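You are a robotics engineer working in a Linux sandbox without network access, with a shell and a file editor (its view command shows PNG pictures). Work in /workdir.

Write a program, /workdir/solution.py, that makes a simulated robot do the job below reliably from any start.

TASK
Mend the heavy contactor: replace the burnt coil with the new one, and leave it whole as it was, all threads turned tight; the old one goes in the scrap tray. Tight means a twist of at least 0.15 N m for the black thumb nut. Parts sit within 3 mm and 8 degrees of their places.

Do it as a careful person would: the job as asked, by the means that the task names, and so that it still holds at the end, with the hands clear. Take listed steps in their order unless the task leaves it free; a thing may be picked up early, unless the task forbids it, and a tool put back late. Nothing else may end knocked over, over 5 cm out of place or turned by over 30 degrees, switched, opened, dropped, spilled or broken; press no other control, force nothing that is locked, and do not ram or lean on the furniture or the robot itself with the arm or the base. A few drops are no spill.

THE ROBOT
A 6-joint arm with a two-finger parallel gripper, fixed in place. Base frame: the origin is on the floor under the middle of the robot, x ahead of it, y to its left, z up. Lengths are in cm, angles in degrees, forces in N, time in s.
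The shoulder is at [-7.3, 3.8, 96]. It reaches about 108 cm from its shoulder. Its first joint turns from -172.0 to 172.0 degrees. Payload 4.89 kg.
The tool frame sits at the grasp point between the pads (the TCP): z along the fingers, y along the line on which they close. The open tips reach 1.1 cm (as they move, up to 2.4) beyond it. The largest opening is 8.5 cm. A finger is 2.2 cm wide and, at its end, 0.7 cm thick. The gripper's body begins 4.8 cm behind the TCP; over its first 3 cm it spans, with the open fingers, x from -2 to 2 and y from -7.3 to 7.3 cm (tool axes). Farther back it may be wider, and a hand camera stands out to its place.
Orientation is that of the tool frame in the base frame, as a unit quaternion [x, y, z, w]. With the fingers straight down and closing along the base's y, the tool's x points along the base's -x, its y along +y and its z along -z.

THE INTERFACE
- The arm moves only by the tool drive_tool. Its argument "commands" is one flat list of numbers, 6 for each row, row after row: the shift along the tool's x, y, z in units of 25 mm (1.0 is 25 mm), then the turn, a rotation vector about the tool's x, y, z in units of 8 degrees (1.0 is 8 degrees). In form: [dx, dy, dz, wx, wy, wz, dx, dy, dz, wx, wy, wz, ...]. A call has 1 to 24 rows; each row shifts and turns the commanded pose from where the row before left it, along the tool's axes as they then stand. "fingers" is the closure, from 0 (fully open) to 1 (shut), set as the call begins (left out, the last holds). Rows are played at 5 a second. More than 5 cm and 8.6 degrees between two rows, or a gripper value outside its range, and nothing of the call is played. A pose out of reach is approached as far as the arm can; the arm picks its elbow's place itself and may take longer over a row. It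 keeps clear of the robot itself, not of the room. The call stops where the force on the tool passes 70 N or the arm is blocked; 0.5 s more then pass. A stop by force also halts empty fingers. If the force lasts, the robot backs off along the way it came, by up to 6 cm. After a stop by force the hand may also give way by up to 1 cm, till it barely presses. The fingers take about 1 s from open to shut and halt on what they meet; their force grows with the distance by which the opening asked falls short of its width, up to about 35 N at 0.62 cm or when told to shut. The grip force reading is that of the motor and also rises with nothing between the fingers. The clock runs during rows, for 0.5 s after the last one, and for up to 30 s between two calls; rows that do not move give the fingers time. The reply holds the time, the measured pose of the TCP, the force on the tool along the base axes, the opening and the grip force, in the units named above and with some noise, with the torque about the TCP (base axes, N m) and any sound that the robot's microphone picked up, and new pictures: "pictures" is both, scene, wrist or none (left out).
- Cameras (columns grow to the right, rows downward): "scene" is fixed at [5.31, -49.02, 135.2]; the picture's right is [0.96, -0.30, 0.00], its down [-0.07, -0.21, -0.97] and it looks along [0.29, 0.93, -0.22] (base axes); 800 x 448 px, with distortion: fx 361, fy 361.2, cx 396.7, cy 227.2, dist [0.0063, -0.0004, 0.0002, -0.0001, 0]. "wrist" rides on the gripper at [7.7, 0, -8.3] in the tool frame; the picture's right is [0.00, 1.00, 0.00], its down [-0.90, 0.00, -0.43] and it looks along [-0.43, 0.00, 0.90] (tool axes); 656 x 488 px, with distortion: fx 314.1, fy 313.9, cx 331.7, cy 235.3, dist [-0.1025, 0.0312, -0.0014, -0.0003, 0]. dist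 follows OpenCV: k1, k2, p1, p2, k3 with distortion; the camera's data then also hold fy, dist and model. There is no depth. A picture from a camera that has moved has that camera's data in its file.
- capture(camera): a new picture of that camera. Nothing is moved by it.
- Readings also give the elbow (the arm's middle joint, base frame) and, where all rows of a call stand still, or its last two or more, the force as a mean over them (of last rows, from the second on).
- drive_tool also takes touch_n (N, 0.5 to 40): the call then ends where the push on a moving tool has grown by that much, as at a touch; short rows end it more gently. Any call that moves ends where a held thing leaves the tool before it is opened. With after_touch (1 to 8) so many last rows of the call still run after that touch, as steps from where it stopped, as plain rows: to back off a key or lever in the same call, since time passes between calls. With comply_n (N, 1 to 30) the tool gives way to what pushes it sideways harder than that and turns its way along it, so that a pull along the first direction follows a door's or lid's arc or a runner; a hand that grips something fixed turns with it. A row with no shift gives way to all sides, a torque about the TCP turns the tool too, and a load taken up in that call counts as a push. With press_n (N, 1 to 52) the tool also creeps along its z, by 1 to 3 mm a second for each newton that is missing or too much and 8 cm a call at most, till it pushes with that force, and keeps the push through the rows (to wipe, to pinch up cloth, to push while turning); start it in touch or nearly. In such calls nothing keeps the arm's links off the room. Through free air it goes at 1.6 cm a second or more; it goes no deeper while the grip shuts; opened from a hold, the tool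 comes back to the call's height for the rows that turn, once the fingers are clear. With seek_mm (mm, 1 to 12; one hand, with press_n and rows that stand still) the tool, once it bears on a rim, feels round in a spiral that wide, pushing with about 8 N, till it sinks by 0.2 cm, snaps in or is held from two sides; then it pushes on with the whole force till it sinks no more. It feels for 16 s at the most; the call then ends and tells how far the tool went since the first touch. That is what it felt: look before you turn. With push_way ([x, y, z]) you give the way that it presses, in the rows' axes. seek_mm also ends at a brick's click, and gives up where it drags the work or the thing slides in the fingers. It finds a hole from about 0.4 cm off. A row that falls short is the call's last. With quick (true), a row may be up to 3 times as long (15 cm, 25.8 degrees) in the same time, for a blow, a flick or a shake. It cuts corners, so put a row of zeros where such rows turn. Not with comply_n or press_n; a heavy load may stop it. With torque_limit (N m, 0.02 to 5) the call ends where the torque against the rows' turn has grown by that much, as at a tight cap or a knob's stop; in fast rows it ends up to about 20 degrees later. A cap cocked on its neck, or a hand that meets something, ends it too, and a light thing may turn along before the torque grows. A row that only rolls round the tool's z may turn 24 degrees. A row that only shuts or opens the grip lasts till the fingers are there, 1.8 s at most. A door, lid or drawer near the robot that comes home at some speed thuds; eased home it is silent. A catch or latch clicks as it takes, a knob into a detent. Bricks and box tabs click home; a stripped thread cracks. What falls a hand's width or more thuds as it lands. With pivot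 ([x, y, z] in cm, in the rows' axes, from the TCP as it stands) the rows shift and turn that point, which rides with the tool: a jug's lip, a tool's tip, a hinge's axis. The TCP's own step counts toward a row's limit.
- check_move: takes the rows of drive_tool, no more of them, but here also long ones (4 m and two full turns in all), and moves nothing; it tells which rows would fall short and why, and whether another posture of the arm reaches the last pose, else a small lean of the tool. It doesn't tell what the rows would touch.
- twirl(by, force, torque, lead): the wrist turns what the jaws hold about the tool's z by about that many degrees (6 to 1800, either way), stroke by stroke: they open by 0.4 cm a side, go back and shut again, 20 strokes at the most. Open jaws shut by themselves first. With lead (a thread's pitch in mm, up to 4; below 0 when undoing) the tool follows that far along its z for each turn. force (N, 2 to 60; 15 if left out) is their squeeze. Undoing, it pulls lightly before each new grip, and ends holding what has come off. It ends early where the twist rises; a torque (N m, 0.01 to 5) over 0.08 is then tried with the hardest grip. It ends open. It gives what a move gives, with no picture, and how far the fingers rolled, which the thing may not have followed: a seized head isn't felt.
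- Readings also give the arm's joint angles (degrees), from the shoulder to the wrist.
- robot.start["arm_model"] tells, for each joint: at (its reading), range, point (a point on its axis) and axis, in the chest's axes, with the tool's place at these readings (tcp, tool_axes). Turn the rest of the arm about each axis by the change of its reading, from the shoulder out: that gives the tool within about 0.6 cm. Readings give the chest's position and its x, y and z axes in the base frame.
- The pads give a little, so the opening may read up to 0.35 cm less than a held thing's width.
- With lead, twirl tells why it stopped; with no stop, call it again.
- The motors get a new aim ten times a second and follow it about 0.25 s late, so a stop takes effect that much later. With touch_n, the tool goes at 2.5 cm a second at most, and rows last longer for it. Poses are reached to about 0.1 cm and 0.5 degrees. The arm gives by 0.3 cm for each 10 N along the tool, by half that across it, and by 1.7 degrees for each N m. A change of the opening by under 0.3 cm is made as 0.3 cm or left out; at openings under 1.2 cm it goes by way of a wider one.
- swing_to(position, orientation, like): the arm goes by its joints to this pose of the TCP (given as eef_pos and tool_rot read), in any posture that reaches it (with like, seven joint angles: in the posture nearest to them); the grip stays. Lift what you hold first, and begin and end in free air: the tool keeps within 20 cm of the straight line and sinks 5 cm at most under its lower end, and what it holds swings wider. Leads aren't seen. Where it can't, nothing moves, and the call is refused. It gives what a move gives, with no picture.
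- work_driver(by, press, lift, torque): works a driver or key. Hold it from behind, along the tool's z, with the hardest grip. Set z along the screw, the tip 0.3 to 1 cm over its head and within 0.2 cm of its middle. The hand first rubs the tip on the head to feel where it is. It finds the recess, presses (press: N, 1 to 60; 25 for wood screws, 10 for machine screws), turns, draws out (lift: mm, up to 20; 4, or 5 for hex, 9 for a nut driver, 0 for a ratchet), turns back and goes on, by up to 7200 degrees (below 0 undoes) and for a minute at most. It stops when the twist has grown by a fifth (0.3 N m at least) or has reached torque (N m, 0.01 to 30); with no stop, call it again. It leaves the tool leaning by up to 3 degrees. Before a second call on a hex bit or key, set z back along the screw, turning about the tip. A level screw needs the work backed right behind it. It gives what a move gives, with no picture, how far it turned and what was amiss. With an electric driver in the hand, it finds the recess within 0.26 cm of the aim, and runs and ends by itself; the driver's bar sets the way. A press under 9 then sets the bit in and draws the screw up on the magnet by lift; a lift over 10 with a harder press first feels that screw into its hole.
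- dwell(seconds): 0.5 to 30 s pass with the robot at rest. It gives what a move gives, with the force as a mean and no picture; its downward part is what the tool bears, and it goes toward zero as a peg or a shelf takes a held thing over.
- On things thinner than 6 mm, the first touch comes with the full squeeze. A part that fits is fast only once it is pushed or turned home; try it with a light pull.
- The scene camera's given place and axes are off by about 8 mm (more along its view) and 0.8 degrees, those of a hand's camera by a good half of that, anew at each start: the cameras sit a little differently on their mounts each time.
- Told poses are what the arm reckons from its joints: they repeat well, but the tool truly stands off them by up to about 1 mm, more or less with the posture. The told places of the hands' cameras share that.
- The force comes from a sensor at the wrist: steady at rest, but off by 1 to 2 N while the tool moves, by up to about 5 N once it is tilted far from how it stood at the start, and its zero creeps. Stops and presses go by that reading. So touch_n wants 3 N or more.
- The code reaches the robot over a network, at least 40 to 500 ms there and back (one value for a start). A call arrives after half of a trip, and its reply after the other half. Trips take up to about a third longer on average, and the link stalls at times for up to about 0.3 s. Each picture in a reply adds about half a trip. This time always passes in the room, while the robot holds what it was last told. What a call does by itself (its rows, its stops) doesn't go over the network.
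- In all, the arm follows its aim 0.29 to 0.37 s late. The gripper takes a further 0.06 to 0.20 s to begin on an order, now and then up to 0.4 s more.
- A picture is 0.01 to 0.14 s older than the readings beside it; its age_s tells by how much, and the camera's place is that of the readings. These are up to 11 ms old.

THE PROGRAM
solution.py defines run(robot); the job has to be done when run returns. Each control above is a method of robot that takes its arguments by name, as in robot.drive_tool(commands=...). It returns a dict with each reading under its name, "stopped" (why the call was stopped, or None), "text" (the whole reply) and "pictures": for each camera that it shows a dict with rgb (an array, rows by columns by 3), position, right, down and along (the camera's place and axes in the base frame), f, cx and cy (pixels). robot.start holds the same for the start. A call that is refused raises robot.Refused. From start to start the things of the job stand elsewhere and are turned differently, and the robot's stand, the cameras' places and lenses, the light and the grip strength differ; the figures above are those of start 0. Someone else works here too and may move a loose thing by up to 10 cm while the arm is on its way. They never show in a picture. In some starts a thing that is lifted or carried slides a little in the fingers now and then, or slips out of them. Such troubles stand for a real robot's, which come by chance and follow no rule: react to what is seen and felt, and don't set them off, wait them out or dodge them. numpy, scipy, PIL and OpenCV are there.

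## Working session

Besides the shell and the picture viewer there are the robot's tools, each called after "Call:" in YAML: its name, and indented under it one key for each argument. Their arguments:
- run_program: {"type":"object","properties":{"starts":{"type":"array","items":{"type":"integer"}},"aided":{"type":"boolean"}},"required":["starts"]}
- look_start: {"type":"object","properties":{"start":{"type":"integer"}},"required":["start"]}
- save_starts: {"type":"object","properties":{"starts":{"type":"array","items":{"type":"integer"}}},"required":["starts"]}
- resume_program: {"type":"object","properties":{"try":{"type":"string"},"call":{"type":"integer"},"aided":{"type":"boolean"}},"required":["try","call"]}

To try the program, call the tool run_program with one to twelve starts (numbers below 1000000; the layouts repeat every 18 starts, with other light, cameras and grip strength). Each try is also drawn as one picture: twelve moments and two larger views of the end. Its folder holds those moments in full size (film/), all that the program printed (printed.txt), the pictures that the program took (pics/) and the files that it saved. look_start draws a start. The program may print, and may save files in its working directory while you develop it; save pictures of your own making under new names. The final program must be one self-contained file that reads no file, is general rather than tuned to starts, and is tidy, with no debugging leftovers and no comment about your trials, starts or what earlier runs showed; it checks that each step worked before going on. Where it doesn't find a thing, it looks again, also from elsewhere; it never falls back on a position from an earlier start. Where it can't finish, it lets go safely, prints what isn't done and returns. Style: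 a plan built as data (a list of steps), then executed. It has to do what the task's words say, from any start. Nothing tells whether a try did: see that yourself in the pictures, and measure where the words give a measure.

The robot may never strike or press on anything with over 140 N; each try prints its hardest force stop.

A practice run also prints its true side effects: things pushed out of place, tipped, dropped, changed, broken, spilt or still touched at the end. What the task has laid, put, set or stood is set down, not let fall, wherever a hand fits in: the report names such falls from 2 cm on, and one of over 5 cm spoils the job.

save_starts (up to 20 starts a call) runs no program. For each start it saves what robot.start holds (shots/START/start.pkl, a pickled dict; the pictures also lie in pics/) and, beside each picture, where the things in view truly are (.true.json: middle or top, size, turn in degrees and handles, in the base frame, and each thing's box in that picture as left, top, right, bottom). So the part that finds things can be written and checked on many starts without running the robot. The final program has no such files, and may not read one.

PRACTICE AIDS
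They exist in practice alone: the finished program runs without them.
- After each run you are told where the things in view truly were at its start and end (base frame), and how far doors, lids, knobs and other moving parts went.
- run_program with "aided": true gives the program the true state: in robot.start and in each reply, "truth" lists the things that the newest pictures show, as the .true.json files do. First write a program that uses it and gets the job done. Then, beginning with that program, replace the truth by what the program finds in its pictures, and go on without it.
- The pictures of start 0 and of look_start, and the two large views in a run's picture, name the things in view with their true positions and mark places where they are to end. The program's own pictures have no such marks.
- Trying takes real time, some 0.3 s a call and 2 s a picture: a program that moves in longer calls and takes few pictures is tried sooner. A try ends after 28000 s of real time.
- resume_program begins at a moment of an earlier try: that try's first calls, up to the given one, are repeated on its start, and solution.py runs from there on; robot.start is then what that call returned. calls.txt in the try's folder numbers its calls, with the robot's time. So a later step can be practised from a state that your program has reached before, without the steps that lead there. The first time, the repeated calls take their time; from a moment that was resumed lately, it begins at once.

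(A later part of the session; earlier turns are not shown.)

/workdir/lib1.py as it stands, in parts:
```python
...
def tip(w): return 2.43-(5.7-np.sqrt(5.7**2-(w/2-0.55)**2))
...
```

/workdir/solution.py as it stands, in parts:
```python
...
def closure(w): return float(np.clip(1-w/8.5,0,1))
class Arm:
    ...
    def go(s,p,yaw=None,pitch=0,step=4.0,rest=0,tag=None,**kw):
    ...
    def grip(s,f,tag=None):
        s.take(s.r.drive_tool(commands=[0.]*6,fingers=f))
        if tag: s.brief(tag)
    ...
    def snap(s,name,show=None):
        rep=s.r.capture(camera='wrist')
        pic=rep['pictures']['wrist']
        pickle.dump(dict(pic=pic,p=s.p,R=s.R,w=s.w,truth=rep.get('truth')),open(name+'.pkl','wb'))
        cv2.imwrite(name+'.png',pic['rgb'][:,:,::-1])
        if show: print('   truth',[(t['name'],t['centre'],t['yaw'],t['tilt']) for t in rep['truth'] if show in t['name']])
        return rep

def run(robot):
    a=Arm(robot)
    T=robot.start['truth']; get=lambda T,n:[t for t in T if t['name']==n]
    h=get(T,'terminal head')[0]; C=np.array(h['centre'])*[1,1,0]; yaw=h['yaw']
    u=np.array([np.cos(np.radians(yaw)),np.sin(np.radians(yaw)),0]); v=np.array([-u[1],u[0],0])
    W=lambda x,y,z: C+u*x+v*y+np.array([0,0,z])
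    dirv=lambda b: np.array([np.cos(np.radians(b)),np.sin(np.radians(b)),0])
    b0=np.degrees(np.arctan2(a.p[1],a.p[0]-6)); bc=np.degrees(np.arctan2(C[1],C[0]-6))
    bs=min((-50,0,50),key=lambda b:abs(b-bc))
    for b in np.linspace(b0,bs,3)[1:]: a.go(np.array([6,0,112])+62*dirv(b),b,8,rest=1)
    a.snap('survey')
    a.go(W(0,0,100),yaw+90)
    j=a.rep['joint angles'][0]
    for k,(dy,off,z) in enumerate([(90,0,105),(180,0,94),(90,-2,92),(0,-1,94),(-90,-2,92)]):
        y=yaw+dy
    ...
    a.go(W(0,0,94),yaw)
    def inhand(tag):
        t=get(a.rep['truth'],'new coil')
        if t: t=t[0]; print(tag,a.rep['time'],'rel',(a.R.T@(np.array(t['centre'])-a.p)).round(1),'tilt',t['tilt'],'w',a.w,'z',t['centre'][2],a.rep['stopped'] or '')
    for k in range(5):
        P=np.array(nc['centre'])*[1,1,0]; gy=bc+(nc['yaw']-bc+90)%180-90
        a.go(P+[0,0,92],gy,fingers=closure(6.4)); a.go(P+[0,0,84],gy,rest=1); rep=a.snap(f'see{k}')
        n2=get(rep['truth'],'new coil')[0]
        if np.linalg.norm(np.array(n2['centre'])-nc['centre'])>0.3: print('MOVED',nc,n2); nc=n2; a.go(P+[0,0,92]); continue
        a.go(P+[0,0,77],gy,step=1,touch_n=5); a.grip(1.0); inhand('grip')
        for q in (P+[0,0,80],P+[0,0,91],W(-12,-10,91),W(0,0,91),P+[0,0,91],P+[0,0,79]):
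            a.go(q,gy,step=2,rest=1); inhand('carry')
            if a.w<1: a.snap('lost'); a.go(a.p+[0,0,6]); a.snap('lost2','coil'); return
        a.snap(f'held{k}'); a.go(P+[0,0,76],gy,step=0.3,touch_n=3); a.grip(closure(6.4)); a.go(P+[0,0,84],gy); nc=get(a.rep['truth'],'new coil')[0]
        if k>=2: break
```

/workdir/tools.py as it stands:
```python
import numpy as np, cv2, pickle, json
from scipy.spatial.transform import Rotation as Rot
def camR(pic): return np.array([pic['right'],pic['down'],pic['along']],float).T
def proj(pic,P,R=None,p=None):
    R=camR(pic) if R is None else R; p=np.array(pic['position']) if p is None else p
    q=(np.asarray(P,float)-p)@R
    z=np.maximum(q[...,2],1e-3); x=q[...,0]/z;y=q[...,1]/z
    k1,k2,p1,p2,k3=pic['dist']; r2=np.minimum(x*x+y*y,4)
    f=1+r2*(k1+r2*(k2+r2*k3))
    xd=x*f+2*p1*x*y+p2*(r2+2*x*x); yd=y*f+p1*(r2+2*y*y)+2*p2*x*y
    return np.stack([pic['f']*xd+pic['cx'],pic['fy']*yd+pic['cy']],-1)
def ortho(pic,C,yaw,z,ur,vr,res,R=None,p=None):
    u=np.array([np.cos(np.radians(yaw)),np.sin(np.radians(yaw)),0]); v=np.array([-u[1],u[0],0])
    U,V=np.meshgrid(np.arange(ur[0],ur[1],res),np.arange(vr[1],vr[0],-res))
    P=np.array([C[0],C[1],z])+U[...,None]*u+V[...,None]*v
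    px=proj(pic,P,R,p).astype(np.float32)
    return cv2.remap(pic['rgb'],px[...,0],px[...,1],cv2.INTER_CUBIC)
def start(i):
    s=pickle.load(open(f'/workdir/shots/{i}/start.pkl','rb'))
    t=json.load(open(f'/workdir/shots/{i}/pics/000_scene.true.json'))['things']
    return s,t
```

```bash
cd /workdir/runs; python3 -c "
import cv2,numpy as np,pickle
F=['007_start1/see0','007_start1/lost','007_start7/see0','007_start7/lost','007_start11/see0','007_start11/held0','007_start11/see1','007_start2/see2']
im=[cv2.resize(cv2.imread(f+'.png'),None,fx=0.6,fy=0.6,interpolation=cv2.INTER_AREA) for f in F]
cv2.imwrite('/workdir/v.png',np.vstack([np.hstack(im[:4]),np.hstack(im[4:])]))
for f in F:
    d=pickle.load(open(f+'.pkl','rb')); print(f,d['p'],[(t['centre'],t['yaw']) for t in d['truth'] if t['name']=='new coil'])
"; head -c 600 007_start1/printed.txt
```

```text
007_start1/see0 [ 78.46 -54.51  84.35] [([80.5, -56.6, 75.7], 31.0)]
007_start1/lost [ 78.75 -55.04  79.75] [([80.2, -54.2, 76.4], 31.0)]
007_start7/see0 [ 73.98 -20.02  83.99] [([73.9, -20.0, 75.7], 52.0)]
007_start7/lost [ 73.96 -19.95  80.04] [([71.3, -26.5, 75.7], 50.0)]
007_start11/see0 [17.9  53.96 84.06] [([17.9, 54.0, 75.7], -56.0)]
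007_start11/held0 [17.9  53.98 79.01] [([18.4, 54.3, 75.7], -48.0)]
007_start11/see1 [20.01 55.45 83.98] [([20.0, 55.5, 75.7], -49.0)]
007_start2/see2 [82.89  8.11 83.97] [([82.9, 8.1, 75.7], -170.0)]
range -225.0 -44.1
 t 29.6 p [78.7, -54.97, 78.47] F [-0.3, 1.1, 2.0] T [-0.11, 0.06, -0.04] w 6.43 g 0.1 stopped in row 8: the force on the tool changed by as much as was asked; the commanded pose now lies on the row's line, as far along as the tool got [('stopped in row 8', "the force on the tool changed by as much as was asked; the commanded pose now lies on the row's line, as far along as the tool got")]
grip 31.5 rel [-1.6  0.4  3.4] tilt 0 w 0.93 z 75.7 
carry 33.1 rel [-1.6  0.4  3.4] tilt 0 w 0.93 z 76.3 
   truth [('new coil', [78.8, -52.3, 82.2], 31.0, 0), ('burnt coil', [72.8, -46.0
```

View /workdir/v.png

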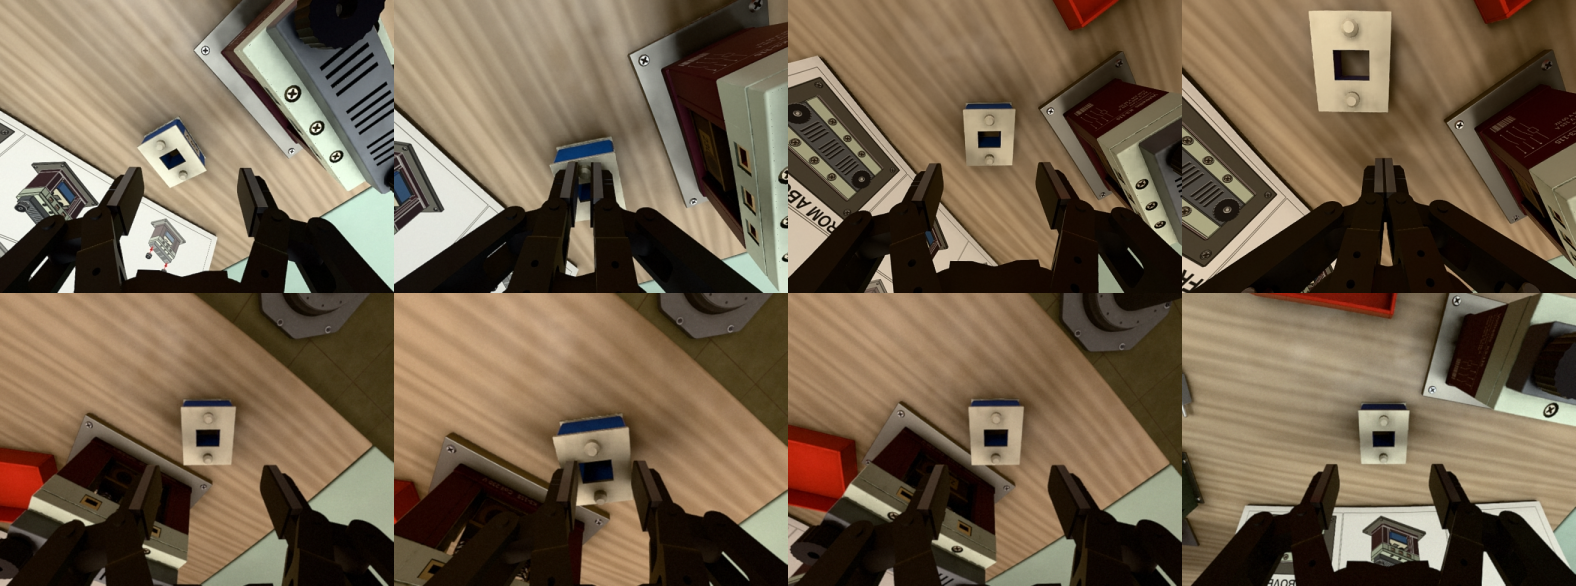

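```bash
cd /workdir; python3 - <<'EOF'
s=open('solution.py').read()
i=s.index("    def inhand(tag):")
s=s[:i]+'''    def inhand(tag):
        t=get(a.rep['truth'],'new coil')
        if t:
            t=t[0]; rel=a.R.T@(np.array(t['centre'])-a.p)
            print(tag,a.rep['time'],'p',a.p,'rel',rel.round(1),'tilt',t['tilt'],'yaw',t['yaw'],'w',a.w,'g',a.rep['grip_force'],'z',t['centre'][2],a.rep['stopped'] or '')
            return rel,t['tilt']
        return np.zeros(3),0
    for k in range(9):
        P=np.array(nc['centre'])*[1,1,0]; gy=bc+(nc['yaw']-bc+90)%180-90
        a.go(P+[0,0,90],gy,fingers=closure(6.4)); a.go(P+[0,0,86],gy,rest=1); rep=a.snap(f'see{k}')
        nc=get(rep['truth'],'new coil')[0]
        if nc['tilt']>5: print('EVENT tipped',nc); return
        if np.linalg.norm(np.array(nc['centre'])[:2]-P[:2])>0.3: print('EVENT moved early',P,nc); a.go(P+[0,0,90]); continue
        bad=False
        for z in (84,82,80,78.5,77):
            a.go(P+[0,0,z],gy,step=1,touch_n=5); nc=get(a.rep['truth'],'new coil')[0]
            if np.linalg.norm(np.array(nc['centre'])[:2]-P[:2])>0.3: print('EVENT moved',a.rep['time'],'z',z,P,nc); bad=True; break
        if bad: a.go(P+[0,0,90]); continue
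        a.grip(1.0); r0,t0=inhand('grip')
        for q in (P+[0,0,80],P+[0,0,85],P+[0,0,91],W(-12,-10,91),W(0,0,91),P+[0,0,91],P+[0,0,87],P+[0,0,83],P+[0,0,80]):
            a.go(q,gy,step=2,rest=1); r,t=inhand('carry')
            if np.linalg.norm(r-r0)>0.2 or abs(t-t0)>1: print('EVENT slip',k,q,r0,r,t0,t); a.snap(f'slip{k}_{int(a.rep["time"])}'); r0,t0=r,t
            if a.w<4.4: bad=True; break
        if not bad: a.go(P+[0,0,76],gy,step=0.5,touch_n=3)
        a.grip(closure(6.4)); a.go([a.p[0],a.p[1],91],gy); rep=a.snap(f'after{k}'); nc=get(rep['truth'],'new coil')[0]
'''
s=s.replace("def run(robot):\n","def run(robot):\n    import sys,io\n    sys.stdout,old=open('log.txt','w'),sys.stdout\n    try: run2(robot)\n    finally: sys.stdout.close(); sys.stdout=old\ndef run2(robot):\n")
open('solution.py','w').write(s)
EOF
```

```text
(no output)
```

Call:
run_program:
  starts: [18,23,24,26,29,30,31,33,35,38,43,47]
  aided: true

```text
start 18: the program ran to its end; ended at 349 s after 213 calls; force stops 0; side effects: none; picture: runs/008_start18/film.png
truly, at the start (base frame, cm): new coil middle [54.8, 44.5, 75.7], turned 132.0 degrees; terminal head middle [67.2, 51.6, 82.2], turned -45.0 degrees; arc cover middle [67.2, 51.6, 84.1], turned -45.0 degrees; black thumb nut middle [63.6, 55.2, 85.5], turned -45.0 degrees; black thumb nut middle [70.8, 48.0, 85.5], turned -45.0 degrees; burnt coil middle [67.2, 51.6, 77.5], turned -45.0 degrees; scrap tray top [75.3, 34.3, 74.4], turned 135.0 degrees
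truly, at the end (base frame, cm): new coil middle [54.6, 44.5, 75.7], turned 132.0 degrees; terminal head middle [67.2, 51.6, 82.2], turned -45.0 degrees; arc cover middle [67.2, 51.6, 84.1], turned -45.0 degrees; black thumb nut middle [63.6, 55.2, 85.5], turned -45.0 degrees; black thumb nut middle [70.8, 48.0, 85.5], turned -45.0 degrees; burnt coil middle [67.2, 51.6, 77.5], turned -45.0 degrees; scrap tray top [75.3, 34.3, 74.4], turned 135.0 degrees; scrap tray middle [75.3, 34.3, 75.3], turned -45.0 degrees; grey lead middle [88.7, 23.5, 74.3]; contactor leaflet middle [91.3, 70.3, 87.3], turned -40.0 degrees

start 23: the program ran to its end; ended at 437 s after 213 calls; force stops 0; side effects: none; picture: runs/008_start23/film.png
truly, at the start (base frame, cm): new coil middle [81.0, 39.0, 75.7], turned -109.0 degrees; terminal head middle [67.2, 44.5, 82.2], turned -45.0 degrees; arc cover middle [67.2, 44.5, 84.1], turned -45.0 degrees; black thumb nut middle [63.6, 48.2, 85.5], turned -45.0 degrees; black thumb nut middle [70.8, 40.9, 85.5], turned -45.0 degrees; burnt coil middle [67.2, 44.5, 77.5], turned -45.0 degrees; scrap tray top [75.3, 27.2, 74.4], turned 135.0 degrees
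truly, at the end (base frame, cm): new coil middle [80.9, 39.2, 75.7], turned -109.0 degrees; terminal head middle [67.2, 44.5, 82.2], turned -45.0 degrees; arc cover middle [67.2, 44.5, 84.1], turned -45.0 degrees; black thumb nut middle [63.6, 48.2, 85.5], turned -45.0 degrees; black thumb nut middle [70.8, 40.9, 85.5], turned -45.0 degrees; burnt coil middle [67.2, 44.5, 77.5], turned -45.0 degrees; scrap tray top [75.3, 27.2, 74.4], turned 135.0 degrees; scrap tray middle [75.3, 27.2, 75.3], turned -45.0 degrees; contactor leaflet middle [91.0, 59.1, 87.3], turned -57.0 degrees; grey plug middle [96.1, 27.2, 74.6], turned -45.0 degrees; grey plug middle [99.5, 23.8, 74.6], turned -45.0 degrees; grey lead middle [88.7, 16.5, 74.3]; red plug middle [103.3, 20.0, 74.6], turned -45.0 degrees; red lead middle [95.9, 9.3, 74.3]; red plug middle [106.7, 16.6, 74.6], turned -45.0 degrees; brown plug middle [110.5, 12.8, 74.6], turned -45.0 degrees

start 24: the program ran to its end; ended at 320 s after 176 calls; force stops 0; side effects: none; picture: runs/008_start24/film.png
truly, at the start (base frame, cm): new coil middle [54.0, 71.4, 75.7], turned 73.0 degrees; terminal head middle [46.0, 65.8, 82.2], turned -45.0 degrees; arc cover middle [46.0, 65.8, 84.1], turned -45.0 degrees; black thumb nut middle [42.4, 69.4, 85.5], turned -45.0 degrees; black thumb nut middle [49.6, 62.2, 85.5], turned -45.0 degrees; burnt coil middle [46.0, 65.8, 77.5], turned -45.0 degrees; scrap tray top [54.1, 48.4, 74.4], turned 135.0 degrees; scrap tray middle [54.1, 48.4, 75.3], turned -45.0 degrees
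truly, at the end (base frame, cm): new coil middle [63.4, 69.1, 75.7], turned 74.0 degrees; terminal head middle [46.0, 65.8, 82.2], turned -45.0 degrees; arc cover middle [46.0, 65.8, 84.1], turned -45.0 degrees; black thumb nut middle [42.4, 69.4, 85.5], turned -45.0 degrees; black thumb nut middle [49.6, 62.2, 85.5], turned -45.0 degrees; burnt coil middle [46.0, 65.8, 77.5], turned -45.0 degrees; scrap tray top [54.1, 48.4, 74.4], turned 135.0 degrees; contactor leaflet middle [75.9, 79.1, 87.3], turned -56.0 degrees; scrap tray middle [54.1, 48.4, 75.3], turned -45.0 degrees; grey plug middle [74.9, 48.4, 74.6], turned -45.0 degrees; grey plug middle [78.3, 45.0, 74.6], turned -45.0 degrees; grey lead middle [67.5, 37.7, 74.3]; red plug middle [82.1, 41.2, 74.6], turned -45.0 degrees; red plug middle [85.5, 37.8, 74.6], turned -45.0 degrees; red lead middle [74.7, 30.5, 74.3]

start 26: the program ran to its end; ended at 357 s after 203 calls; force stops 0; side effects: none; picture: runs/008_start26/film.png
truly, at the start (base frame, cm): new coil middle [41.9, -77.9, 75.7], turned 86.0 degrees; terminal head middle [44.5, -60.1, 82.2], turned -135.0 degrees; arc cover middle [44.5, -60.1, 84.1], turned -135.0 degrees; black thumb nut middle [48.2, -56.5, 85.5], turned -135.0 degrees; black thumb nut middle [40.9, -63.7, 85.5], turned -135.0 degrees; burnt coil middle [44.5, -60.1, 77.5], turned -135.0 degrees; scrap tray top [28.7, -72.7, 74.4], turned 134.0 degrees
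truly, at the end (base frame, cm): new coil middle [46.4, -45.3, 75.7], turned 124.0 degrees; terminal head middle [44.5, -60.1, 82.2], turned -135.0 degrees; arc cover middle [44.5, -60.1, 84.1], turned -135.0 degrees; black thumb nut middle [48.2, -56.5, 85.5], turned -135.0 degrees; black thumb nut middle [40.9, -63.7, 85.5], turned -135.0 degrees; burnt coil middle [44.5, -60.1, 77.5], turned -135.0 degrees; scrap tray top [28.7, -72.7, 74.4], turned 134.0 degrees; scrap tray middle [28.7, -72.7, 75.3], turned -46.0 degrees; switch cam middle [84.7, -42.3, 74.6], turned -135.0 degrees

start 29: the program ran to its end; ended at 299 s after 206 calls; force stops 0; side effects: none; picture: runs/008_start29/film.png
truly, at the start (base frame, cm): new coil middle [17.9, 54.0, 75.7], turned -56.0 degrees; terminal head middle [21.0, 64.0, 82.2], turned 0.0 degrees; arc cover middle [21.0, 64.0, 84.1], turned 0.0 degrees; black thumb nut middle [15.9, 64.0, 85.5], turned 0.0 degrees; black thumb nut middle [26.1, 64.0, 85.5], turned 0.0 degrees; burnt coil middle [21.0, 64.0, 77.5], turned 0.0 degrees; scrap tray top [33.8, 74.0, 74.4], turned 26.0 degrees
truly, at the end (base frame, cm): new coil middle [17.7, 53.7, 75.7], turned -62.0 degrees; terminal head middle [21.0, 64.0, 82.2], turned 0.0 degrees; arc cover middle [21.0, 64.0, 84.1], turned 0.0 degrees; black thumb nut middle [15.9, 64.0, 85.5], turned 0.0 degrees; black thumb nut middle [26.1, 64.0, 85.5], turned 0.0 degrees; burnt coil middle [21.0, 64.0, 77.5], turned 0.0 degrees; scrap tray top [33.8, 74.0, 74.4], turned 26.0 degrees; scrap tray middle [33.8, 74.0, 75.3], turned -154.0 degrees; grey lead middle [56.1, 59.4, 74.3]; contactor leaflet middle [25.4, 95.9, 87.3], turned -4.0 degrees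; grey plug middle [53.7, 72.2, 74.6], turned 0.0 degrees

start 30: the program ran to its end; ended at 319 s after 195 calls; force stops 0; side effects: none; picture: runs/008_start30/film.png
truly, at the start (base frame, cm): new coil middle [64.8, 40.4, 75.7], turned -75.0 degrees; terminal head middle [38.9, 51.6, 82.2], turned -45.0 degrees; arc cover middle [38.9, 51.6, 84.1], turned -45.0 degrees; black thumb nut middle [35.3, 55.2, 85.5], turned -45.0 degrees; black thumb nut middle [42.5, 48.0, 85.5], turned -45.0 degrees; burnt coil middle [38.9, 51.6, 77.5], turned -45.0 degrees; scrap tray top [47.0, 34.3, 74.4], turned 135.0 degrees
truly, at the end (base frame, cm): new coil middle [60.0, 40.7, 75.7], turned -115.0 degrees; terminal head middle [38.9, 51.6, 82.2], turned -45.0 degrees; arc cover middle [38.9, 51.6, 84.1], turned -45.0 degrees; black thumb nut middle [35.3, 55.2, 85.5], turned -45.0 degrees; black thumb nut middle [42.5, 48.0, 85.5], turned -45.0 degrees; burnt coil middle [38.9, 51.6, 77.5], turned -45.0 degrees; scrap tray top [47.0, 34.3, 74.4], turned 135.0 degrees; grey plug middle [67.8, 34.3, 74.6], turned -45.0 degrees; scrap tray middle [47.0, 34.3, 75.3], turned -45.0 degrees; grey plug middle [71.2, 30.9, 74.6], turned -45.0 degrees; grey lead middle [60.5, 23.5, 74.3]; contactor leaflet middle [68.1, 66.0, 87.3], turned -49.0 degrees; red plug middle [75.0, 27.1, 74.6], turned -45.0 degrees; red plug middle [78.4, 23.7, 74.6], turned -45.0 degrees; red lead middle [67.7, 16.3, 74.3]; brown plug middle [82.2, 19.9, 74.6], turned -45.0 degrees

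start 31: the program ran to its end; ended at 304 s after 194 calls; force stops 0; side effects: none; picture: runs/008_start31/film.png
truly, at the start (base frame, cm): new coil middle [47.5, 67.9, 75.7], turned 32.0 degrees; terminal head middle [31.8, 65.8, 82.2], turned -45.0 degrees; arc cover middle [31.8, 65.8, 84.1], turned -45.0 degrees; black thumb nut middle [28.2, 69.4, 85.5], turned -45.0 degrees; black thumb nut middle [35.4, 62.2, 85.5], turned -45.0 degrees; burnt coil middle [31.8, 65.8, 77.5], turned -45.0 degrees; scrap tray top [41.4, 52.8, 74.4], turned 180.0 degrees; grey lead middle [53.4, 37.7, 74.3]; red lead middle [60.6, 30.5, 74.3]; brown lead middle [67.8, 23.3, 74.3]; scrap tray middle [41.4, 52.8, 75.3], turned 0.0 degrees; grey plug middle [64.1, 45.0, 74.6], turned -45.0 degrees; grey plug middle [60.7, 48.4, 74.6], turned -45.0 degrees; red plug middle [68.0, 41.2, 74.6], turned -45.0 degrees; red plug middle [71.3, 37.8, 74.6], turned -45.0 degrees
truly, at the end (base frame, cm): new coil middle [48.4, 62.8, 75.7], turned 29.0 degrees; terminal head middle [31.8, 65.8, 82.2], turned -45.0 degrees; arc cover middle [31.8, 65.8, 84.1], turned -45.0 degrees; black thumb nut middle [28.2, 69.4, 85.5], turned -45.0 degrees; black thumb nut middle [35.4, 62.2, 85.5], turned -45.0 degrees; burnt coil middle [31.8, 65.8, 77.5], turned -45.0 degrees; scrap tray top [41.4, 52.8, 74.4], turned 180.0 degrees; scrap tray middle [41.4, 52.8, 75.3], turned 0.0 degrees; grey plug middle [60.7, 48.4, 74.6], turned -45.0 degrees; contactor leaflet middle [57.8, 87.1, 87.3], turned -48.0 degrees; grey plug middle [64.1, 45.0, 74.6], turned -45.0 degrees; grey lead middle [53.4, 37.7, 74.3]; red plug middle [68.0, 41.2, 74.6], turned -45.0 degrees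; red plug middle [71.3, 37.8, 74.6], turned -45.0 degrees; red lead middle [60.6, 30.5, 74.3]; brown plug middle [75.2, 34.0, 74.6], turned -45.0 degrees

start 33: the program ran to its end; ended at 360 s after 196 calls; force stops 0; side effects: none; picture: runs/008_start33/film.png
truly, at the start (base frame, cm): new coil middle [69.4, -48.4, 75.7], turned -138.0 degrees; terminal head middle [64.0, -31.0, 82.2], turned -90.0 degrees; arc cover middle [64.0, -31.0, 84.1], turned -90.0 degrees; black thumb nut middle [64.0, -25.9, 85.5], turned -90.0 degrees; black thumb nut middle [64.0, -36.1, 85.5], turned -90.0 degrees; burnt coil middle [64.0, -31.0, 77.5], turned -90.0 degrees; scrap tray top [57.5, -49.0, 74.4], turned 90.0 degrees; switch cam middle [79.8, 10.0, 74.6], turned -90.0 degrees; detent star middle [79.5, 17.5, 74.4], turned -90.0 degrees
truly, at the end (base frame, cm): new coil middle [67.6, -56.0, 75.7], turned -135.0 degrees; terminal head middle [64.0, -31.0, 82.2], turned -90.0 degrees; arc cover middle [64.0, -31.0, 84.1], turned -90.0 degrees; black thumb nut middle [64.0, -36.1, 85.5], turned -90.0 degrees; burnt coil middle [64.0, -31.0, 77.5], turned -90.0 degrees; scrap tray top [57.5, -49.0, 74.4], turned 90.0 degrees; grey plug middle [72.2, -63.7, 74.6], turned -90.0 degrees; scrap tray middle [57.5, -49.0, 75.3], turned -90.0 degrees; grey plug middle [72.2, -68.5, 74.6], turned -90.0 degrees; grey lead middle [59.4, -66.1, 74.3]; red plug middle [72.2, -73.9, 74.6], turned -90.0 degrees; red lead middle [59.4, -76.3, 74.3]; red plug middle [72.2, -78.7, 74.6], turned -90.0 degrees; contactor leaflet middle [89.7, -37.9, 87.3], turned -82.0 degrees; brown plug middle [72.2, -84.1, 74.6], turned -90.0 degrees; brown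 lead middle [59.4, -86.5, 74.3]

start 35: the program ran to its end; ended at 292 s after 183 calls; force stops 0; side effects: none; picture: runs/008_start35/film.png
truly, at the start (base frame, cm): new coil middle [80.2, -5.8, 75.7], turned -129.0 degrees; terminal head middle [69.0, 14.0, 82.2], turned -90.0 degrees; arc cover middle [69.0, 14.0, 84.1], turned -90.0 degrees; black thumb nut middle [69.0, 19.1, 85.5], turned -90.0 degrees; black thumb nut middle [69.0, 8.9, 85.5], turned -90.0 degrees; burnt coil middle [69.0, 14.0, 77.5], turned -90.0 degrees; scrap tray top [62.5, -4.0, 74.4], turned 90.0 degrees; scrap tray middle [62.5, -4.0, 75.3], turned -90.0 degrees; grey lead middle [64.4, -21.1, 74.3]; red lead middle [64.4, -31.3, 74.3]; grey plug middle [77.2, -18.7, 74.6], turned -90.0 degrees; grey plug middle [77.2, -23.5, 74.6], turned -90.0 degrees
truly, at the end (base frame, cm): new coil middle [74.9, 3.6, 75.7], turned -153.0 degrees; terminal head middle [69.0, 14.0, 82.2], turned -90.0 degrees; arc cover middle [69.0, 14.0, 84.1], turned -90.0 degrees; black thumb nut middle [69.0, 19.1, 85.5], turned -90.0 degrees; black thumb nut middle [69.0, 8.9, 85.5], turned -90.0 degrees; burnt coil middle [69.0, 14.0, 77.5], turned -90.0 degrees; scrap tray top [62.5, -4.0, 74.4], turned 90.0 degrees; scrap tray middle [62.5, -4.0, 75.3], turned -90.0 degrees; grey plug middle [77.2, -18.7, 74.6], turned -90.0 degrees; contactor leaflet middle [101.9, 9.5, 87.3], turned -74.0 degrees; grey plug middle [77.2, -23.5, 74.6], turned -90.0 degrees; grey lead middle [64.4, -21.1, 74.3]; red plug middle [77.2, -28.9, 74.6], turned -90.0 degrees; red lead middle [64.4, -31.3, 74.3]; red plug middle [77.2, -33.7, 74.6], turned -90.0 degrees; brown plug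 middle [77.2, -39.1, 74.6], turned -90.0 degrees

start 38: the program ran to its end; ended at 309 s after 195 calls; force stops 0; side effects: none; picture: runs/008_start38/film.png
truly, at the start (base frame, cm): new coil middle [82.9, 8.1, 75.7], turned -170.0 degrees; terminal head middle [74.0, 19.0, 82.2], turned -90.0 degrees; arc cover middle [74.0, 19.0, 84.1], turned -90.0 degrees; black thumb nut middle [74.0, 24.1, 85.5], turned -90.0 degrees; black thumb nut middle [74.0, 13.9, 85.5], turned -90.0 degrees; burnt coil middle [74.0, 19.0, 77.5], turned -90.0 degrees; scrap tray top [67.5, 1.0, 74.4], turned 90.0 degrees; red lead middle [69.4, -26.3, 74.3]; grey lead middle [69.4, -16.1, 74.3]; brown lead middle [69.4, -36.5, 74.3]
truly, at the end (base frame, cm): new coil middle [78.7, -0.1, 75.7], turned -173.0 degrees; terminal head middle [74.0, 19.0, 82.2], turned -90.0 degrees; arc cover middle [74.0, 19.0, 84.1], turned -90.0 degrees; black thumb nut middle [74.0, 24.1, 85.5], turned -90.0 degrees; black thumb nut middle [74.0, 13.9, 85.5], turned -90.0 degrees; burnt coil middle [74.0, 19.0, 77.5], turned -90.0 degrees; scrap tray top [67.5, 1.0, 74.4], turned 90.0 degrees; scrap tray middle [67.5, 1.0, 75.3], turned -90.0 degrees; grey plug middle [82.2, -13.7, 74.6], turned -90.0 degrees; grey plug middle [82.2, -18.5, 74.6], turned -90.0 degrees; grey lead middle [69.4, -16.1, 74.3]; contactor leaflet middle [103.5, 13.3, 87.3], turned -79.0 degrees; red plug middle [82.2, -23.9, 74.6], turned -90.0 degrees; red lead middle [69.4, -26.3, 74.3]; red plug middle [82.2, -28.7, 74.6], turned -90.0 degrees

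start 43: the program ran to its end; ended at 344 s after 197 calls; force stops 0; side effects: none; picture: runs/008_start43/film.png
truly, at the start (base frame, cm): new coil middle [73.9, -20.0, 75.7], turned 52.0 degrees; terminal head middle [64.0, -11.0, 82.2], turned -90.0 degrees; arc cover middle [64.0, -11.0, 84.1], turned -90.0 degrees; black thumb nut middle [64.0, -5.9, 85.5], turned -90.0 degrees; black thumb nut middle [64.0, -16.1, 85.5], turned -90.0 degrees; burnt coil middle [64.0, -11.0, 77.5], turned -90.0 degrees; scrap tray top [57.5, -29.0, 74.4], turned 90.0 degrees
truly, at the end (base frame, cm): new coil middle [72.1, -26.2, 75.7], turned 49.0 degrees; terminal head middle [64.0, -11.0, 82.2], turned -90.0 degrees; arc cover middle [64.0, -11.0, 84.1], turned -90.0 degrees; black thumb nut middle [64.0, -5.9, 85.5], turned -90.0 degrees; black thumb nut middle [64.0, -16.1, 85.5], turned -90.0 degrees; burnt coil middle [64.0, -11.0, 77.5], turned -90.0 degrees; scrap tray top [57.5, -29.0, 74.4], turned 90.0 degrees; scrap tray middle [57.5, -29.0, 75.3], turned -90.0 degrees; grey plug middle [72.2, -43.7, 74.6], turned -90.0 degrees; contactor leaflet middle [94.6, -16.6, 87.3], turned -99.0 degrees; grey plug middle [72.2, -48.5, 74.6], turned -90.0 degrees; grey lead middle [59.4, -46.1, 74.3]; red plug middle [72.2, -53.9, 74.6], turned -90.0 degrees; red plug middle [72.2, -58.7, 74.6], turned -90.0 degrees; red lead middle [59.4, -56.3, 74.3]; brown plug middle [72.2, -64.1, 74.6], turned -90.0 degrees

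start 47: the program ran to its end; ended at 358 s after 207 calls; force stops 0; side effects: none; picture: runs/008_start47/film.png
truly, at the start (base frame, cm): new coil middle [17.9, 54.0, 75.7], turned -56.0 degrees; terminal head middle [21.0, 64.0, 82.2], turned 0.0 degrees; arc cover middle [21.0, 64.0, 84.1], turned 0.0 degrees; black thumb nut middle [15.9, 64.0, 85.5], turned 0.0 degrees; black thumb nut middle [26.1, 64.0, 85.5], turned 0.0 degrees; burnt coil middle [21.0, 64.0, 77.5], turned 0.0 degrees; scrap tray top [33.8, 74.0, 74.4], turned 26.0 degrees
truly, at the end (base frame, cm): new coil middle [14.5, 54.1, 75.7], turned -64.0 degrees; terminal head middle [21.0, 64.0, 82.2], turned 0.0 degrees; arc cover middle [21.0, 64.0, 84.1], turned 0.0 degrees; black thumb nut middle [15.9, 64.0, 85.5], turned 0.0 degrees; black thumb nut middle [26.1, 64.0, 85.5], turned 0.0 degrees; burnt coil middle [21.0, 64.0, 77.5], turned 0.0 degrees; scrap tray top [33.8, 74.0, 74.4], turned 26.0 degrees; scrap tray middle [33.8, 74.0, 75.3], turned -154.0 degrees; contactor leaflet middle [25.4, 95.8, 87.3], turned -4.0 degrees
```

```bash
cd /workdir; for d in runs/008*; do echo $d $(grep -c '^grip' $d/log.txt); grep -B1 EVENT $d/log.txt | cut -c1-230; done
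```

```text
runs/008_start18 9
runs/008_start23 9
runs/008_start24 7
 t 60.9 p [53.93, 71.38, 77.04] F [0.4, 0.4, -1.8] T [-0.07, 0.05, 0.0] w 4.6 g 32.5 stopped in row 9: the force on the tool changed by as much as was asked; the commanded pose now lies on the row's line, as far along as the tool 
EVENT moved 69.8 z 84 [54.  71.4  0. ] {'name': 'new coil', 'centre': [59.8, 70.0, 75.7], 'size': [5.8, 4.6, 3.5], 'yaw': 73.0, 'tilt': 0, 'foot_top_z': [74.0, 77.5]}
EVENT moved early [59.8 70.   0. ] {'name': 'new coil', 'centre': [62.8, 69.3, 75.7], 'size': [5.8, 4.6, 3.5], 'yaw': 74.0, 'tilt': 0, 'foot_top_z': [74.0, 77.5]}
runs/008_start26 9
carry 205.9 p [ 41.82 -78.03  91.05] rel [-0.5  0.8 15.4] tilt 0 yaw 113.0 w 3.01 g 1.2 z 75.7 stopped in row 4: the held thing left the tool; the commanded pose is now the measured one
EVENT slip 4 [ 41.8 -78.   91. ] [ 0.03953623 -0.03111515  1.19998697] [-0.45432792  0.82513658 15.35351868] 0 0
--
carry 315.9 p [ 44.46 -60.11  91.01] rel [0.1 0.1 1.9] tilt 0 yaw 113.0 w 4.59 g 27.7 z 89.1 
EVENT slip 7 [ 44.5 -60.1  91. ] [-0.00555487  0.06649659  1.23981747] [0.08880962 0.07769435 1.90994148] 0 0
--
carry 352.8 p [ 46.   -44.5   90.96] rel [-0.8  0.2 15.1] tilt 1 yaw 124.0 w 2.73 g 1.3 z 75.9 stopped in row 19: the held thing left the tool; the commanded pose is now the measured one
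EVENT slip 8 [ 45.91421356 -44.54365081  91.        ] [-0.06879193  0.01200617  1.24013045] [-0.83166178  0.18975236 15.06538857] 0 1
runs/008_start29 9
carry 104.5 p [17.78 54.01 80.  ] rel [0.2 0.2 4.3] tilt 0 yaw -62.0 w 2.16 g 1.1 z 75.7 stopped in row 3: the held thing left the tool; the commanded pose is now the measured one
EVENT slip 2 [17.8 54.  80. ] [3.07780184e-02 3.56693059e-04 1.18014939e+00] [0.19282502 0.24033316 4.3008788 ] 0 0
--
carry 162.4 p [17.75 53.68 91.  ] rel [ 0.1 -0.   1.8] tilt 0 yaw -62.0 w 4.6 g 33.1 z 89.2 
EVENT slip 4 [17.7 53.7 91. ] [-0.00475725  0.00879594  1.15      ] [ 0.09409723 -0.00676099  1.8       ] 0 0
runs/008_start30 8
range -135.0 44.8
EVENT moved 29.9 z 82 [64.8 40.4  0. ] {'name': 'new coil', 'centre': [59.7, 41.6, 75.7], 'size': [5.8, 4.6, 3.5], 'yaw': -77.0, 'tilt': 0, 'foot_top_z': [74.0, 77.5]}
--
carry 98.4 p [59.68 41.64 83.07] rel [-0.3 -0.1  7.4] tilt 0 yaw -75.0 w 3.53 g 0.4 z 75.7 stopped in row 3: the held thing left the tool; the commanded pose is now the measured one
EVENT slip 2 [59.7 41.6 83. ] [-0.01810959  0.02503562  1.18001918] [-0.25826544 -0.08872368  7.36955406] 0 0
--
carry 125.8 p [38.95 51.61 91.03] rel [-0.   0.   1.8] tilt 0 yaw -75.0 w 4.61 g 32.9 z 89.2 
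EVENT slip 3 [38.9 51.6 91. ] [-0.03908221 -0.00703637  1.15001003] [-0.00547012  0.0479839   1.83007312] 0 0
--
carry 199.0 p [23.29 52.94 90.96] rel [ 0.  -0.   1.8] tilt 0 yaw -75.0 w 4.61 g 33.0 z 89.2 
EVENT slip 5 [23.34365081 53.01421356 91.        ] [-0.00409111  0.00769417  1.2400097 ] [ 0.03908148 -0.00213199  1.76004775] 0 0
--
carry 314.7 p [59.74 42.02 90.95] rel [0.  0.  1.4] tilt 0 yaw -75.0 w 4.61 g 33.0 z 89.5 
EVENT slip 8 [59.7 41.9 91. ] [0.01540685 0.0312255  1.1900368 ] [0.00677315 0.04555912 1.4499581 ] 0 0
--
carry 316.1 p [59.75 42.03 87.02] rel [ 1.   0.1 11.2] tilt 1 yaw -114.0 w 2.92 g 1.2 z 75.8 stopped in row 3: the held thing left the tool; the commanded pose is now the measured one
EVENT slip 8 [59.7 41.9 87. ] [0.00677315 0.04555912 1.4499581 ] [ 1.03778294  0.0676977  11.22186364] 0 1
runs/008_start31 8
 t 156.4 p [47.65, 68.13, 77.01] F [0.0, 0.1, -2.4] T [-0.01, -0.02, 0.01] w 4.6 g 33.6 stopped in row 9: the force on the tool changed by as much as was asked; the commanded pose now lies on the row's line, as far along as the to
EVENT moved 163.2 z 84 [47.6 68.1  0. ] {'name': 'new coil', 'centre': [48.3, 62.7, 75.7], 'size': [5.8, 4.6, 3.5], 'yaw': 29.0, 'tilt': 0, 'foot_top_z': [74.0, 77.5]}
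runs/008_start33 8
 t 308.9 p [69.35, -48.52, 76.95] F [-0.4, -0.1, -1.5] T [0.03, -0.04, 0.0] w 4.59 g 35.6 stopped in row 9: the force on the tool changed by as much as was asked; the commanded pose now lies on the row's line, as far along as the 
EVENT moved 317.4 z 84 [ 69.4 -48.5   0. ] {'name': 'new coil', 'centre': [67.6, -56.0, 75.7], 'size': [5.8, 4.6, 3.5], 'yaw': -135.0, 'tilt': 0, 'foot_top_z': [74.0, 77.5]}
runs/008_start35 9
carry 115.5 p [80.22 -5.78 80.  ] rel [0.  0.3 4.3] tilt 0 yaw -135.0 w 2.58 g 0.8 z 75.7 stopped in row 3: the held thing left the tool; the commanded pose is now the measured one
EVENT slip 2 [80.2 -5.8 80. ] [ 0.03951672 -0.01636578  1.17994516] [0.00617143 0.28795115 4.29974953] 0 0
--
carry 141.8 p [59.05 26.   91.06] rel [-0.  -0.   1.6] tilt 0 yaw -135.0 w 4.59 g 41.3 z 89.5 
EVENT slip 3 [59. 26. 91.] [-0.01723206  0.01537103  1.16994307] [-0.04159294 -0.04471786  1.55960583] 0 0
--
carry 253.7 p [71.58  7.09 91.05] rel [ 0.2 -4.8 15.4] tilt 0 yaw -153.0 w 1.53 g 1.1 z 75.7 stopped in row 8: the held thing left the tool; the commanded pose is now the measured one
EVENT slip 6 [59. 26. 91.] [ 0.02514355 -0.04110379  1.21011499] [ 0.16755799 -4.76345188 15.36575577] 0 0
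--
carry 270.7 p [74.91  3.61 79.99] rel [-0.   0.   4.3] tilt 0 yaw -153.0 w 0.0 g 31.6 z 75.7 
EVENT slip 7 [74.9  3.6 80. ] [-0.01693164  0.02186522  5.13996452] [-0.01556884  0.00630261  4.28999043] 0 0
--
carry 288.2 p [74.87  3.58 79.95] rel [-0.   0.   4.3] tilt 0 yaw -153.0 w 0.0 g 29.5 z 75.7 
EVENT slip 8 [74.9  3.6 80. ] [-1.92479074e-02 -1.30057818e-03  5.08005195e+00] [-0.02950176  0.01454843  4.25002565] 0 0
runs/008_start38 8
 t 121.8 p [82.91, 8.25, 76.99] F [-0.2, 0.1, -2.4] T [-0.01, -0.01, 0.02] w 4.59 g 31.3 stopped in row 9: the force on the tool changed by as much as was asked; the commanded pose now lies on the row's line, as far along as the t
EVENT moved 130.3 z 82 [82.9  8.3  0. ] {'name': 'new coil', 'centre': [78.6, -0.2, 75.7], 'size': [5.8, 4.6, 3.5], 'yaw': -173.0, 'tilt': 0, 'foot_top_z': [74.0, 77.5]}
runs/008_start43 8
 t 102.5 p [74.01, -20.04, 76.96] F [-0.5, 0.0, -2.1] T [0.01, -0.07, 0.0] w 4.59 g 35.8 stopped in row 8: the force on the tool changed by as much as was asked; the commanded pose now lies on the row's line, as far along as the t
EVENT moved 112.4 z 82 [ 74.1 -20.    0. ] {'name': 'new coil', 'centre': [71.6, -25.9, 75.7], 'size': [5.8, 4.6, 3.5], 'yaw': 49.0, 'tilt': 0, 'foot_top_z': [74.0, 77.5]}
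runs/008_start47 9
carry 102.0 p [17.92 54.09 86.99] rel [ 0.4  0.2 11.3] tilt 0 yaw -59.0 w 2.37 g 1.5 z 75.7 stopped in row 3: the held thing left the tool; the commanded pose is now the measured one
EVENT slip 1 [18.  54.1 87. ] [ 0.01084132 -0.06762693  1.18991977] [ 0.35182259  0.21375448 11.28924842] 0 0
--
carry 127.5 p [10.13 54.02 90.97] rel [ 2.2 -3.1 15.3] tilt 0 yaw -64.0 w 2.85 g 0.8 z 75.7 stopped in row 5: the held thing left the tool; the commanded pose is now the measured one
EVENT slip 2 [ 9. 54. 91.] [-0.06977808 -0.05623328  1.23006863] [ 2.19851369 -3.08369327 15.29410257] 0 0
--
carry 306.6 p [21.05 63.97 91.02] rel [ 0.  -0.   1.7] tilt 1 yaw -64.0 w 4.61 g 36.0 z 89.3 
EVENT slip 7 [21. 64. 91.] [ 0.060963   -0.06061063  1.24996395] [ 1.36700176e-03 -4.16835849e-02  1.72048267e+00] 0 1
```

```bash
cd /workdir
cat > cal0.py <<'EOF'
from tools import *
import glob,sys
from scipy.optimize import least_squares
def load(f):
    d=pickle.load(open(f,'rb')); return d
ims=[]
for r in ['007_start2','007_start11','008_start26','008_start31','008_start35','007_start1']:
    d=load(f'runs/{r}/cal2.pkl'); h=[t for t in d['truth'] if t['name']=='terminal head'][0]
    ims.append(ortho(d['pic'],h['centre'],h['yaw'],83.4,(-10,10),(-7,5),0.04)[:,:,::-1])
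cv2.imwrite('v.png',np.vstack([np.hstack(ims[:3]),np.hstack(ims[3:])]))
EOF
python3 cal0.py
```

```text
(no output)
```

View /workdir/v.png

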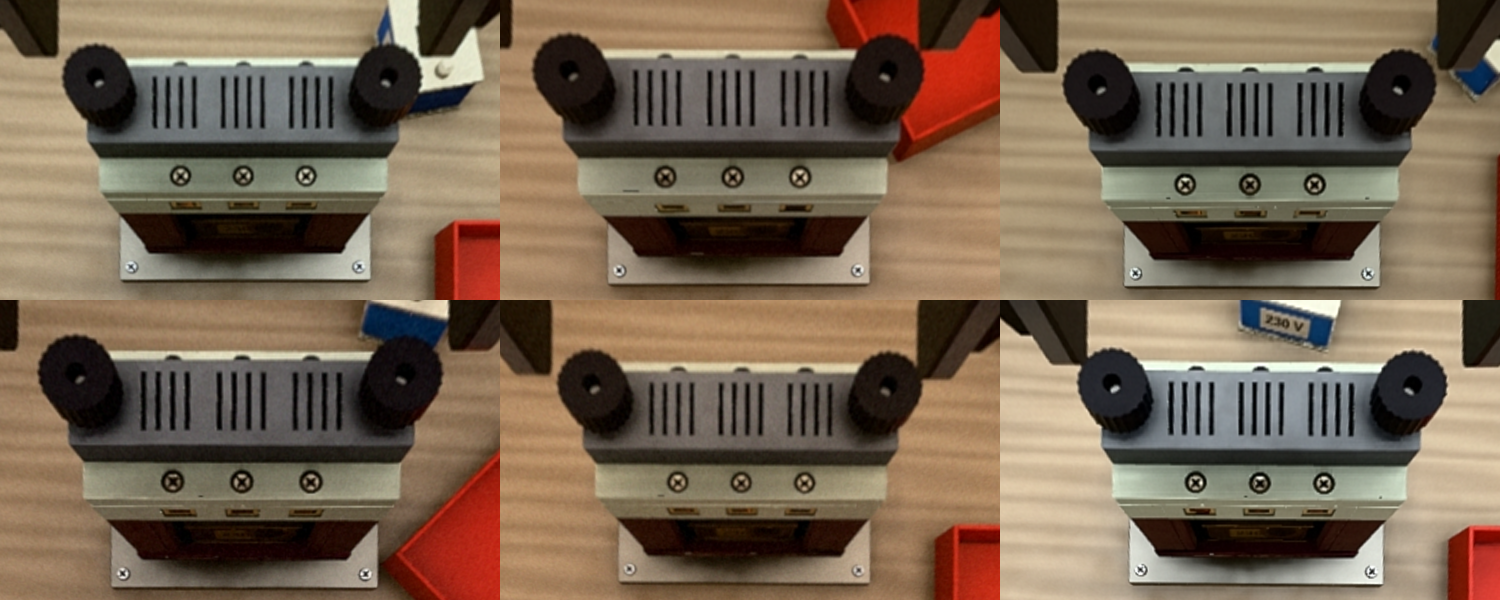

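```bash
cd /workdir; cat > meas.py <<'EOF'
from tools import *
from scipy.optimize import least_squares
def load(f): return pickle.load(open(f'/workdir/runs/{f}.pkl','rb'))
def cam(pic,d):
    R=camR(pic); return R@Rot.from_rotvec(d[3:6]).as_matrix(), np.array(pic['position'])+R@d[:3]
def W(c,P): return np.asarray(P,float)@Rot.from_euler('z',c[2],degrees=True).as_matrix().T+[c[0],c[1],0]
def sym_centre(pic,R,p,c,P,rad,search):
    res=0.02; n=int((rad+search)/res)
    im=ortho(pic,c,c[2],P[2],(P[0]-n*res,P[0]+n*res+res/2),(P[1]-n*res-res/2,P[1]+n*res),res,R,p).astype(np.float32).mean(2)
    m=int(rad/res); yy,xx=np.mgrid[-m:m+1,-m:m+1]; r=np.hypot(xx,yy)*res
    t=(-np.exp(-((r-0.37)/0.06)**2)).astype(np.float32) if P[2]>80 else (-np.exp(-((r-0.33)/0.05)**2)-1.5*np.exp(-(r/0.1)**2)+np.exp(-((r-0.22)/0.06)**2)).astype(np.float32)
    s=cv2.matchTemplate(im,t,cv2.TM_CCOEFF_NORMED); _,v,_,(x,y)=cv2.minMaxLoc(s)
    Q=[P[0]+(x+m-n)*res,P[1]-(y+m-n)*res,P[2]]
    return proj(pic,W(c,Q),R,p),v
if __name__=='__main__':
    F=['005_start16/pre_head_a','005_start16/pre_head_b','005_start16/pre_head_c','002_start16/c0','002_start16/c1','002_start16/c3','003_start16/n0','003_start16/n1','003_start16/n30','003_start16/n32','005_start16/grip_nutA','005_start16/grip_nutB','005_start16/pre_cover_a','005_start16/pre_cover_b']
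    V=[load(f)['pic'] for f in F]
    x=np.array([0,0,0,0,0,0,67.18,9.19,-45,2.5,2.15])
    pts=lambda x:[(a*x[9],b*x[10],83.4) for a in(-1,0,1) for b in (-1,1)]
    for search in (0.9,0.4,0.2):
        obs=[]
        for i,pic in enumerate(V):
            R,p=cam(pic,x)
            for k,P in enumerate(pts(x)):
                q,v=sym_centre(pic,R,p,x[6:9],P,0.55,search)
                if v>0.55: obs.append((i,k,q))
        f=lambda x:np.concatenate([proj(V[i],W(x[6:9],pts(x)[k]),*cam(V[i],x))-q for i,k,q in obs])
        r=least_squares(f,x,loss='cauchy',f_scale=0.5); x=r.x; print(len(obs),x.round(3),np.degrees(x[3:6]).round(2),np.median(abs(r.fun)))
    for i in range(len(V)): print(F[i],np.array([r.fun[2*j:2*j+2] for j,o in enumerate(obs) if o[0]==i]).mean(0).round(2))
    np.save('cal16.npy',x)
EOF
python3 meas.py; cat > meas2.py <<'EOF'
from meas import *
x=np.load('cal16.npy')
def grid(f,z,ur,vr,res=0.025,c=None):
    pic=load(f)['pic']; c=x[6:9] if c is None else c
    im=ortho(pic,c,c[2],z,ur,vr,res,*cam(pic,x))[:,:,::-1]
    im=(255*(im/255.)**0.7).astype(np.uint8).copy()
    for a in range(int(np.ceil(ur[0])),int(ur[1])+1):
        for b in range(int(np.ceil(vr[0])),int(vr[1])+1): cv2.circle(im,(int(round((a-ur[0])/res)),int(round((vr[1]-b)/res))),1 if a or b else 3,(255,0,255),-1)
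    cv2.putText(im,f'{f.split("/")[1]} z{z}',(3,14),0,0.5,(255,0,0),1)
    return im
if __name__=='__main__':
    S='005_start16/'
    L=[(S+'pre_cover_b',84.8),(S+'pre_head_b',83.4),(S+'pre_carrier_b',82.1),(S+'pre_coil_b',78.6),(S+'empty_b',81.0),(S+'empty_b',74.6)]
    im=[grid(f,z,(-8,8),(-5,5),0.02) for f,z in L]
    cv2.imwrite('v.png',np.vstack([np.hstack(im[i:i+2]) for i in (0,2,4)]))
EOF
python3 meas2.py
```

```text
75 [-1.6300e-01  2.3500e-01  5.0100e-01 -7.0000e-03  4.0000e-03  4.0000e-03
  6.7087e+01  9.1990e+00 -4.4976e+01  2.5970e+00  2.1460e+00] [-0.38  0.23  0.21] 0.15694843584493867
75 [-1.5700e-01  2.3900e-01  5.0600e-01 -6.0000e-03  4.0000e-03  3.0000e-03
  6.7090e+01  9.2030e+00 -4.4971e+01  2.5960e+00  2.1470e+00] [-0.37  0.22  0.16] 0.12029712662958048
75 [-1.6500e-01  2.3700e-01  4.9900e-01 -7.0000e-03  4.0000e-03  3.0000e-03
  6.7090e+01  9.2010e+00 -4.4969e+01  2.5990e+00  2.1440e+00] [-0.37  0.24  0.17] 0.1813190559609268
005_start16/pre_head_a [0.05 0.14]
005_start16/pre_head_b [0.3  0.28]
005_start16/pre_head_c [-0.72 -0.55]
002_start16/c0 [ 0.29 -0.37]
002_start16/c1 [-0.04  0.03]
002_start16/c3 [-0.16 -0.05]
003_start16/n0 [-0.03  0.1 ]
003_start16/n1 [ 0.37 -0.01]
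003_start16/n30 [-0.09  0.29]
003_start16/n32 [-0.17 -0.02]
005_start16/grip_nutA [ 0.32 -0.18]
005_start16/grip_nutB [-0.29 -0.2 ]
005_start16/pre_cover_a [-0.36  0.03]
005_start16/pre_cover_b [0.24 0.06]
```

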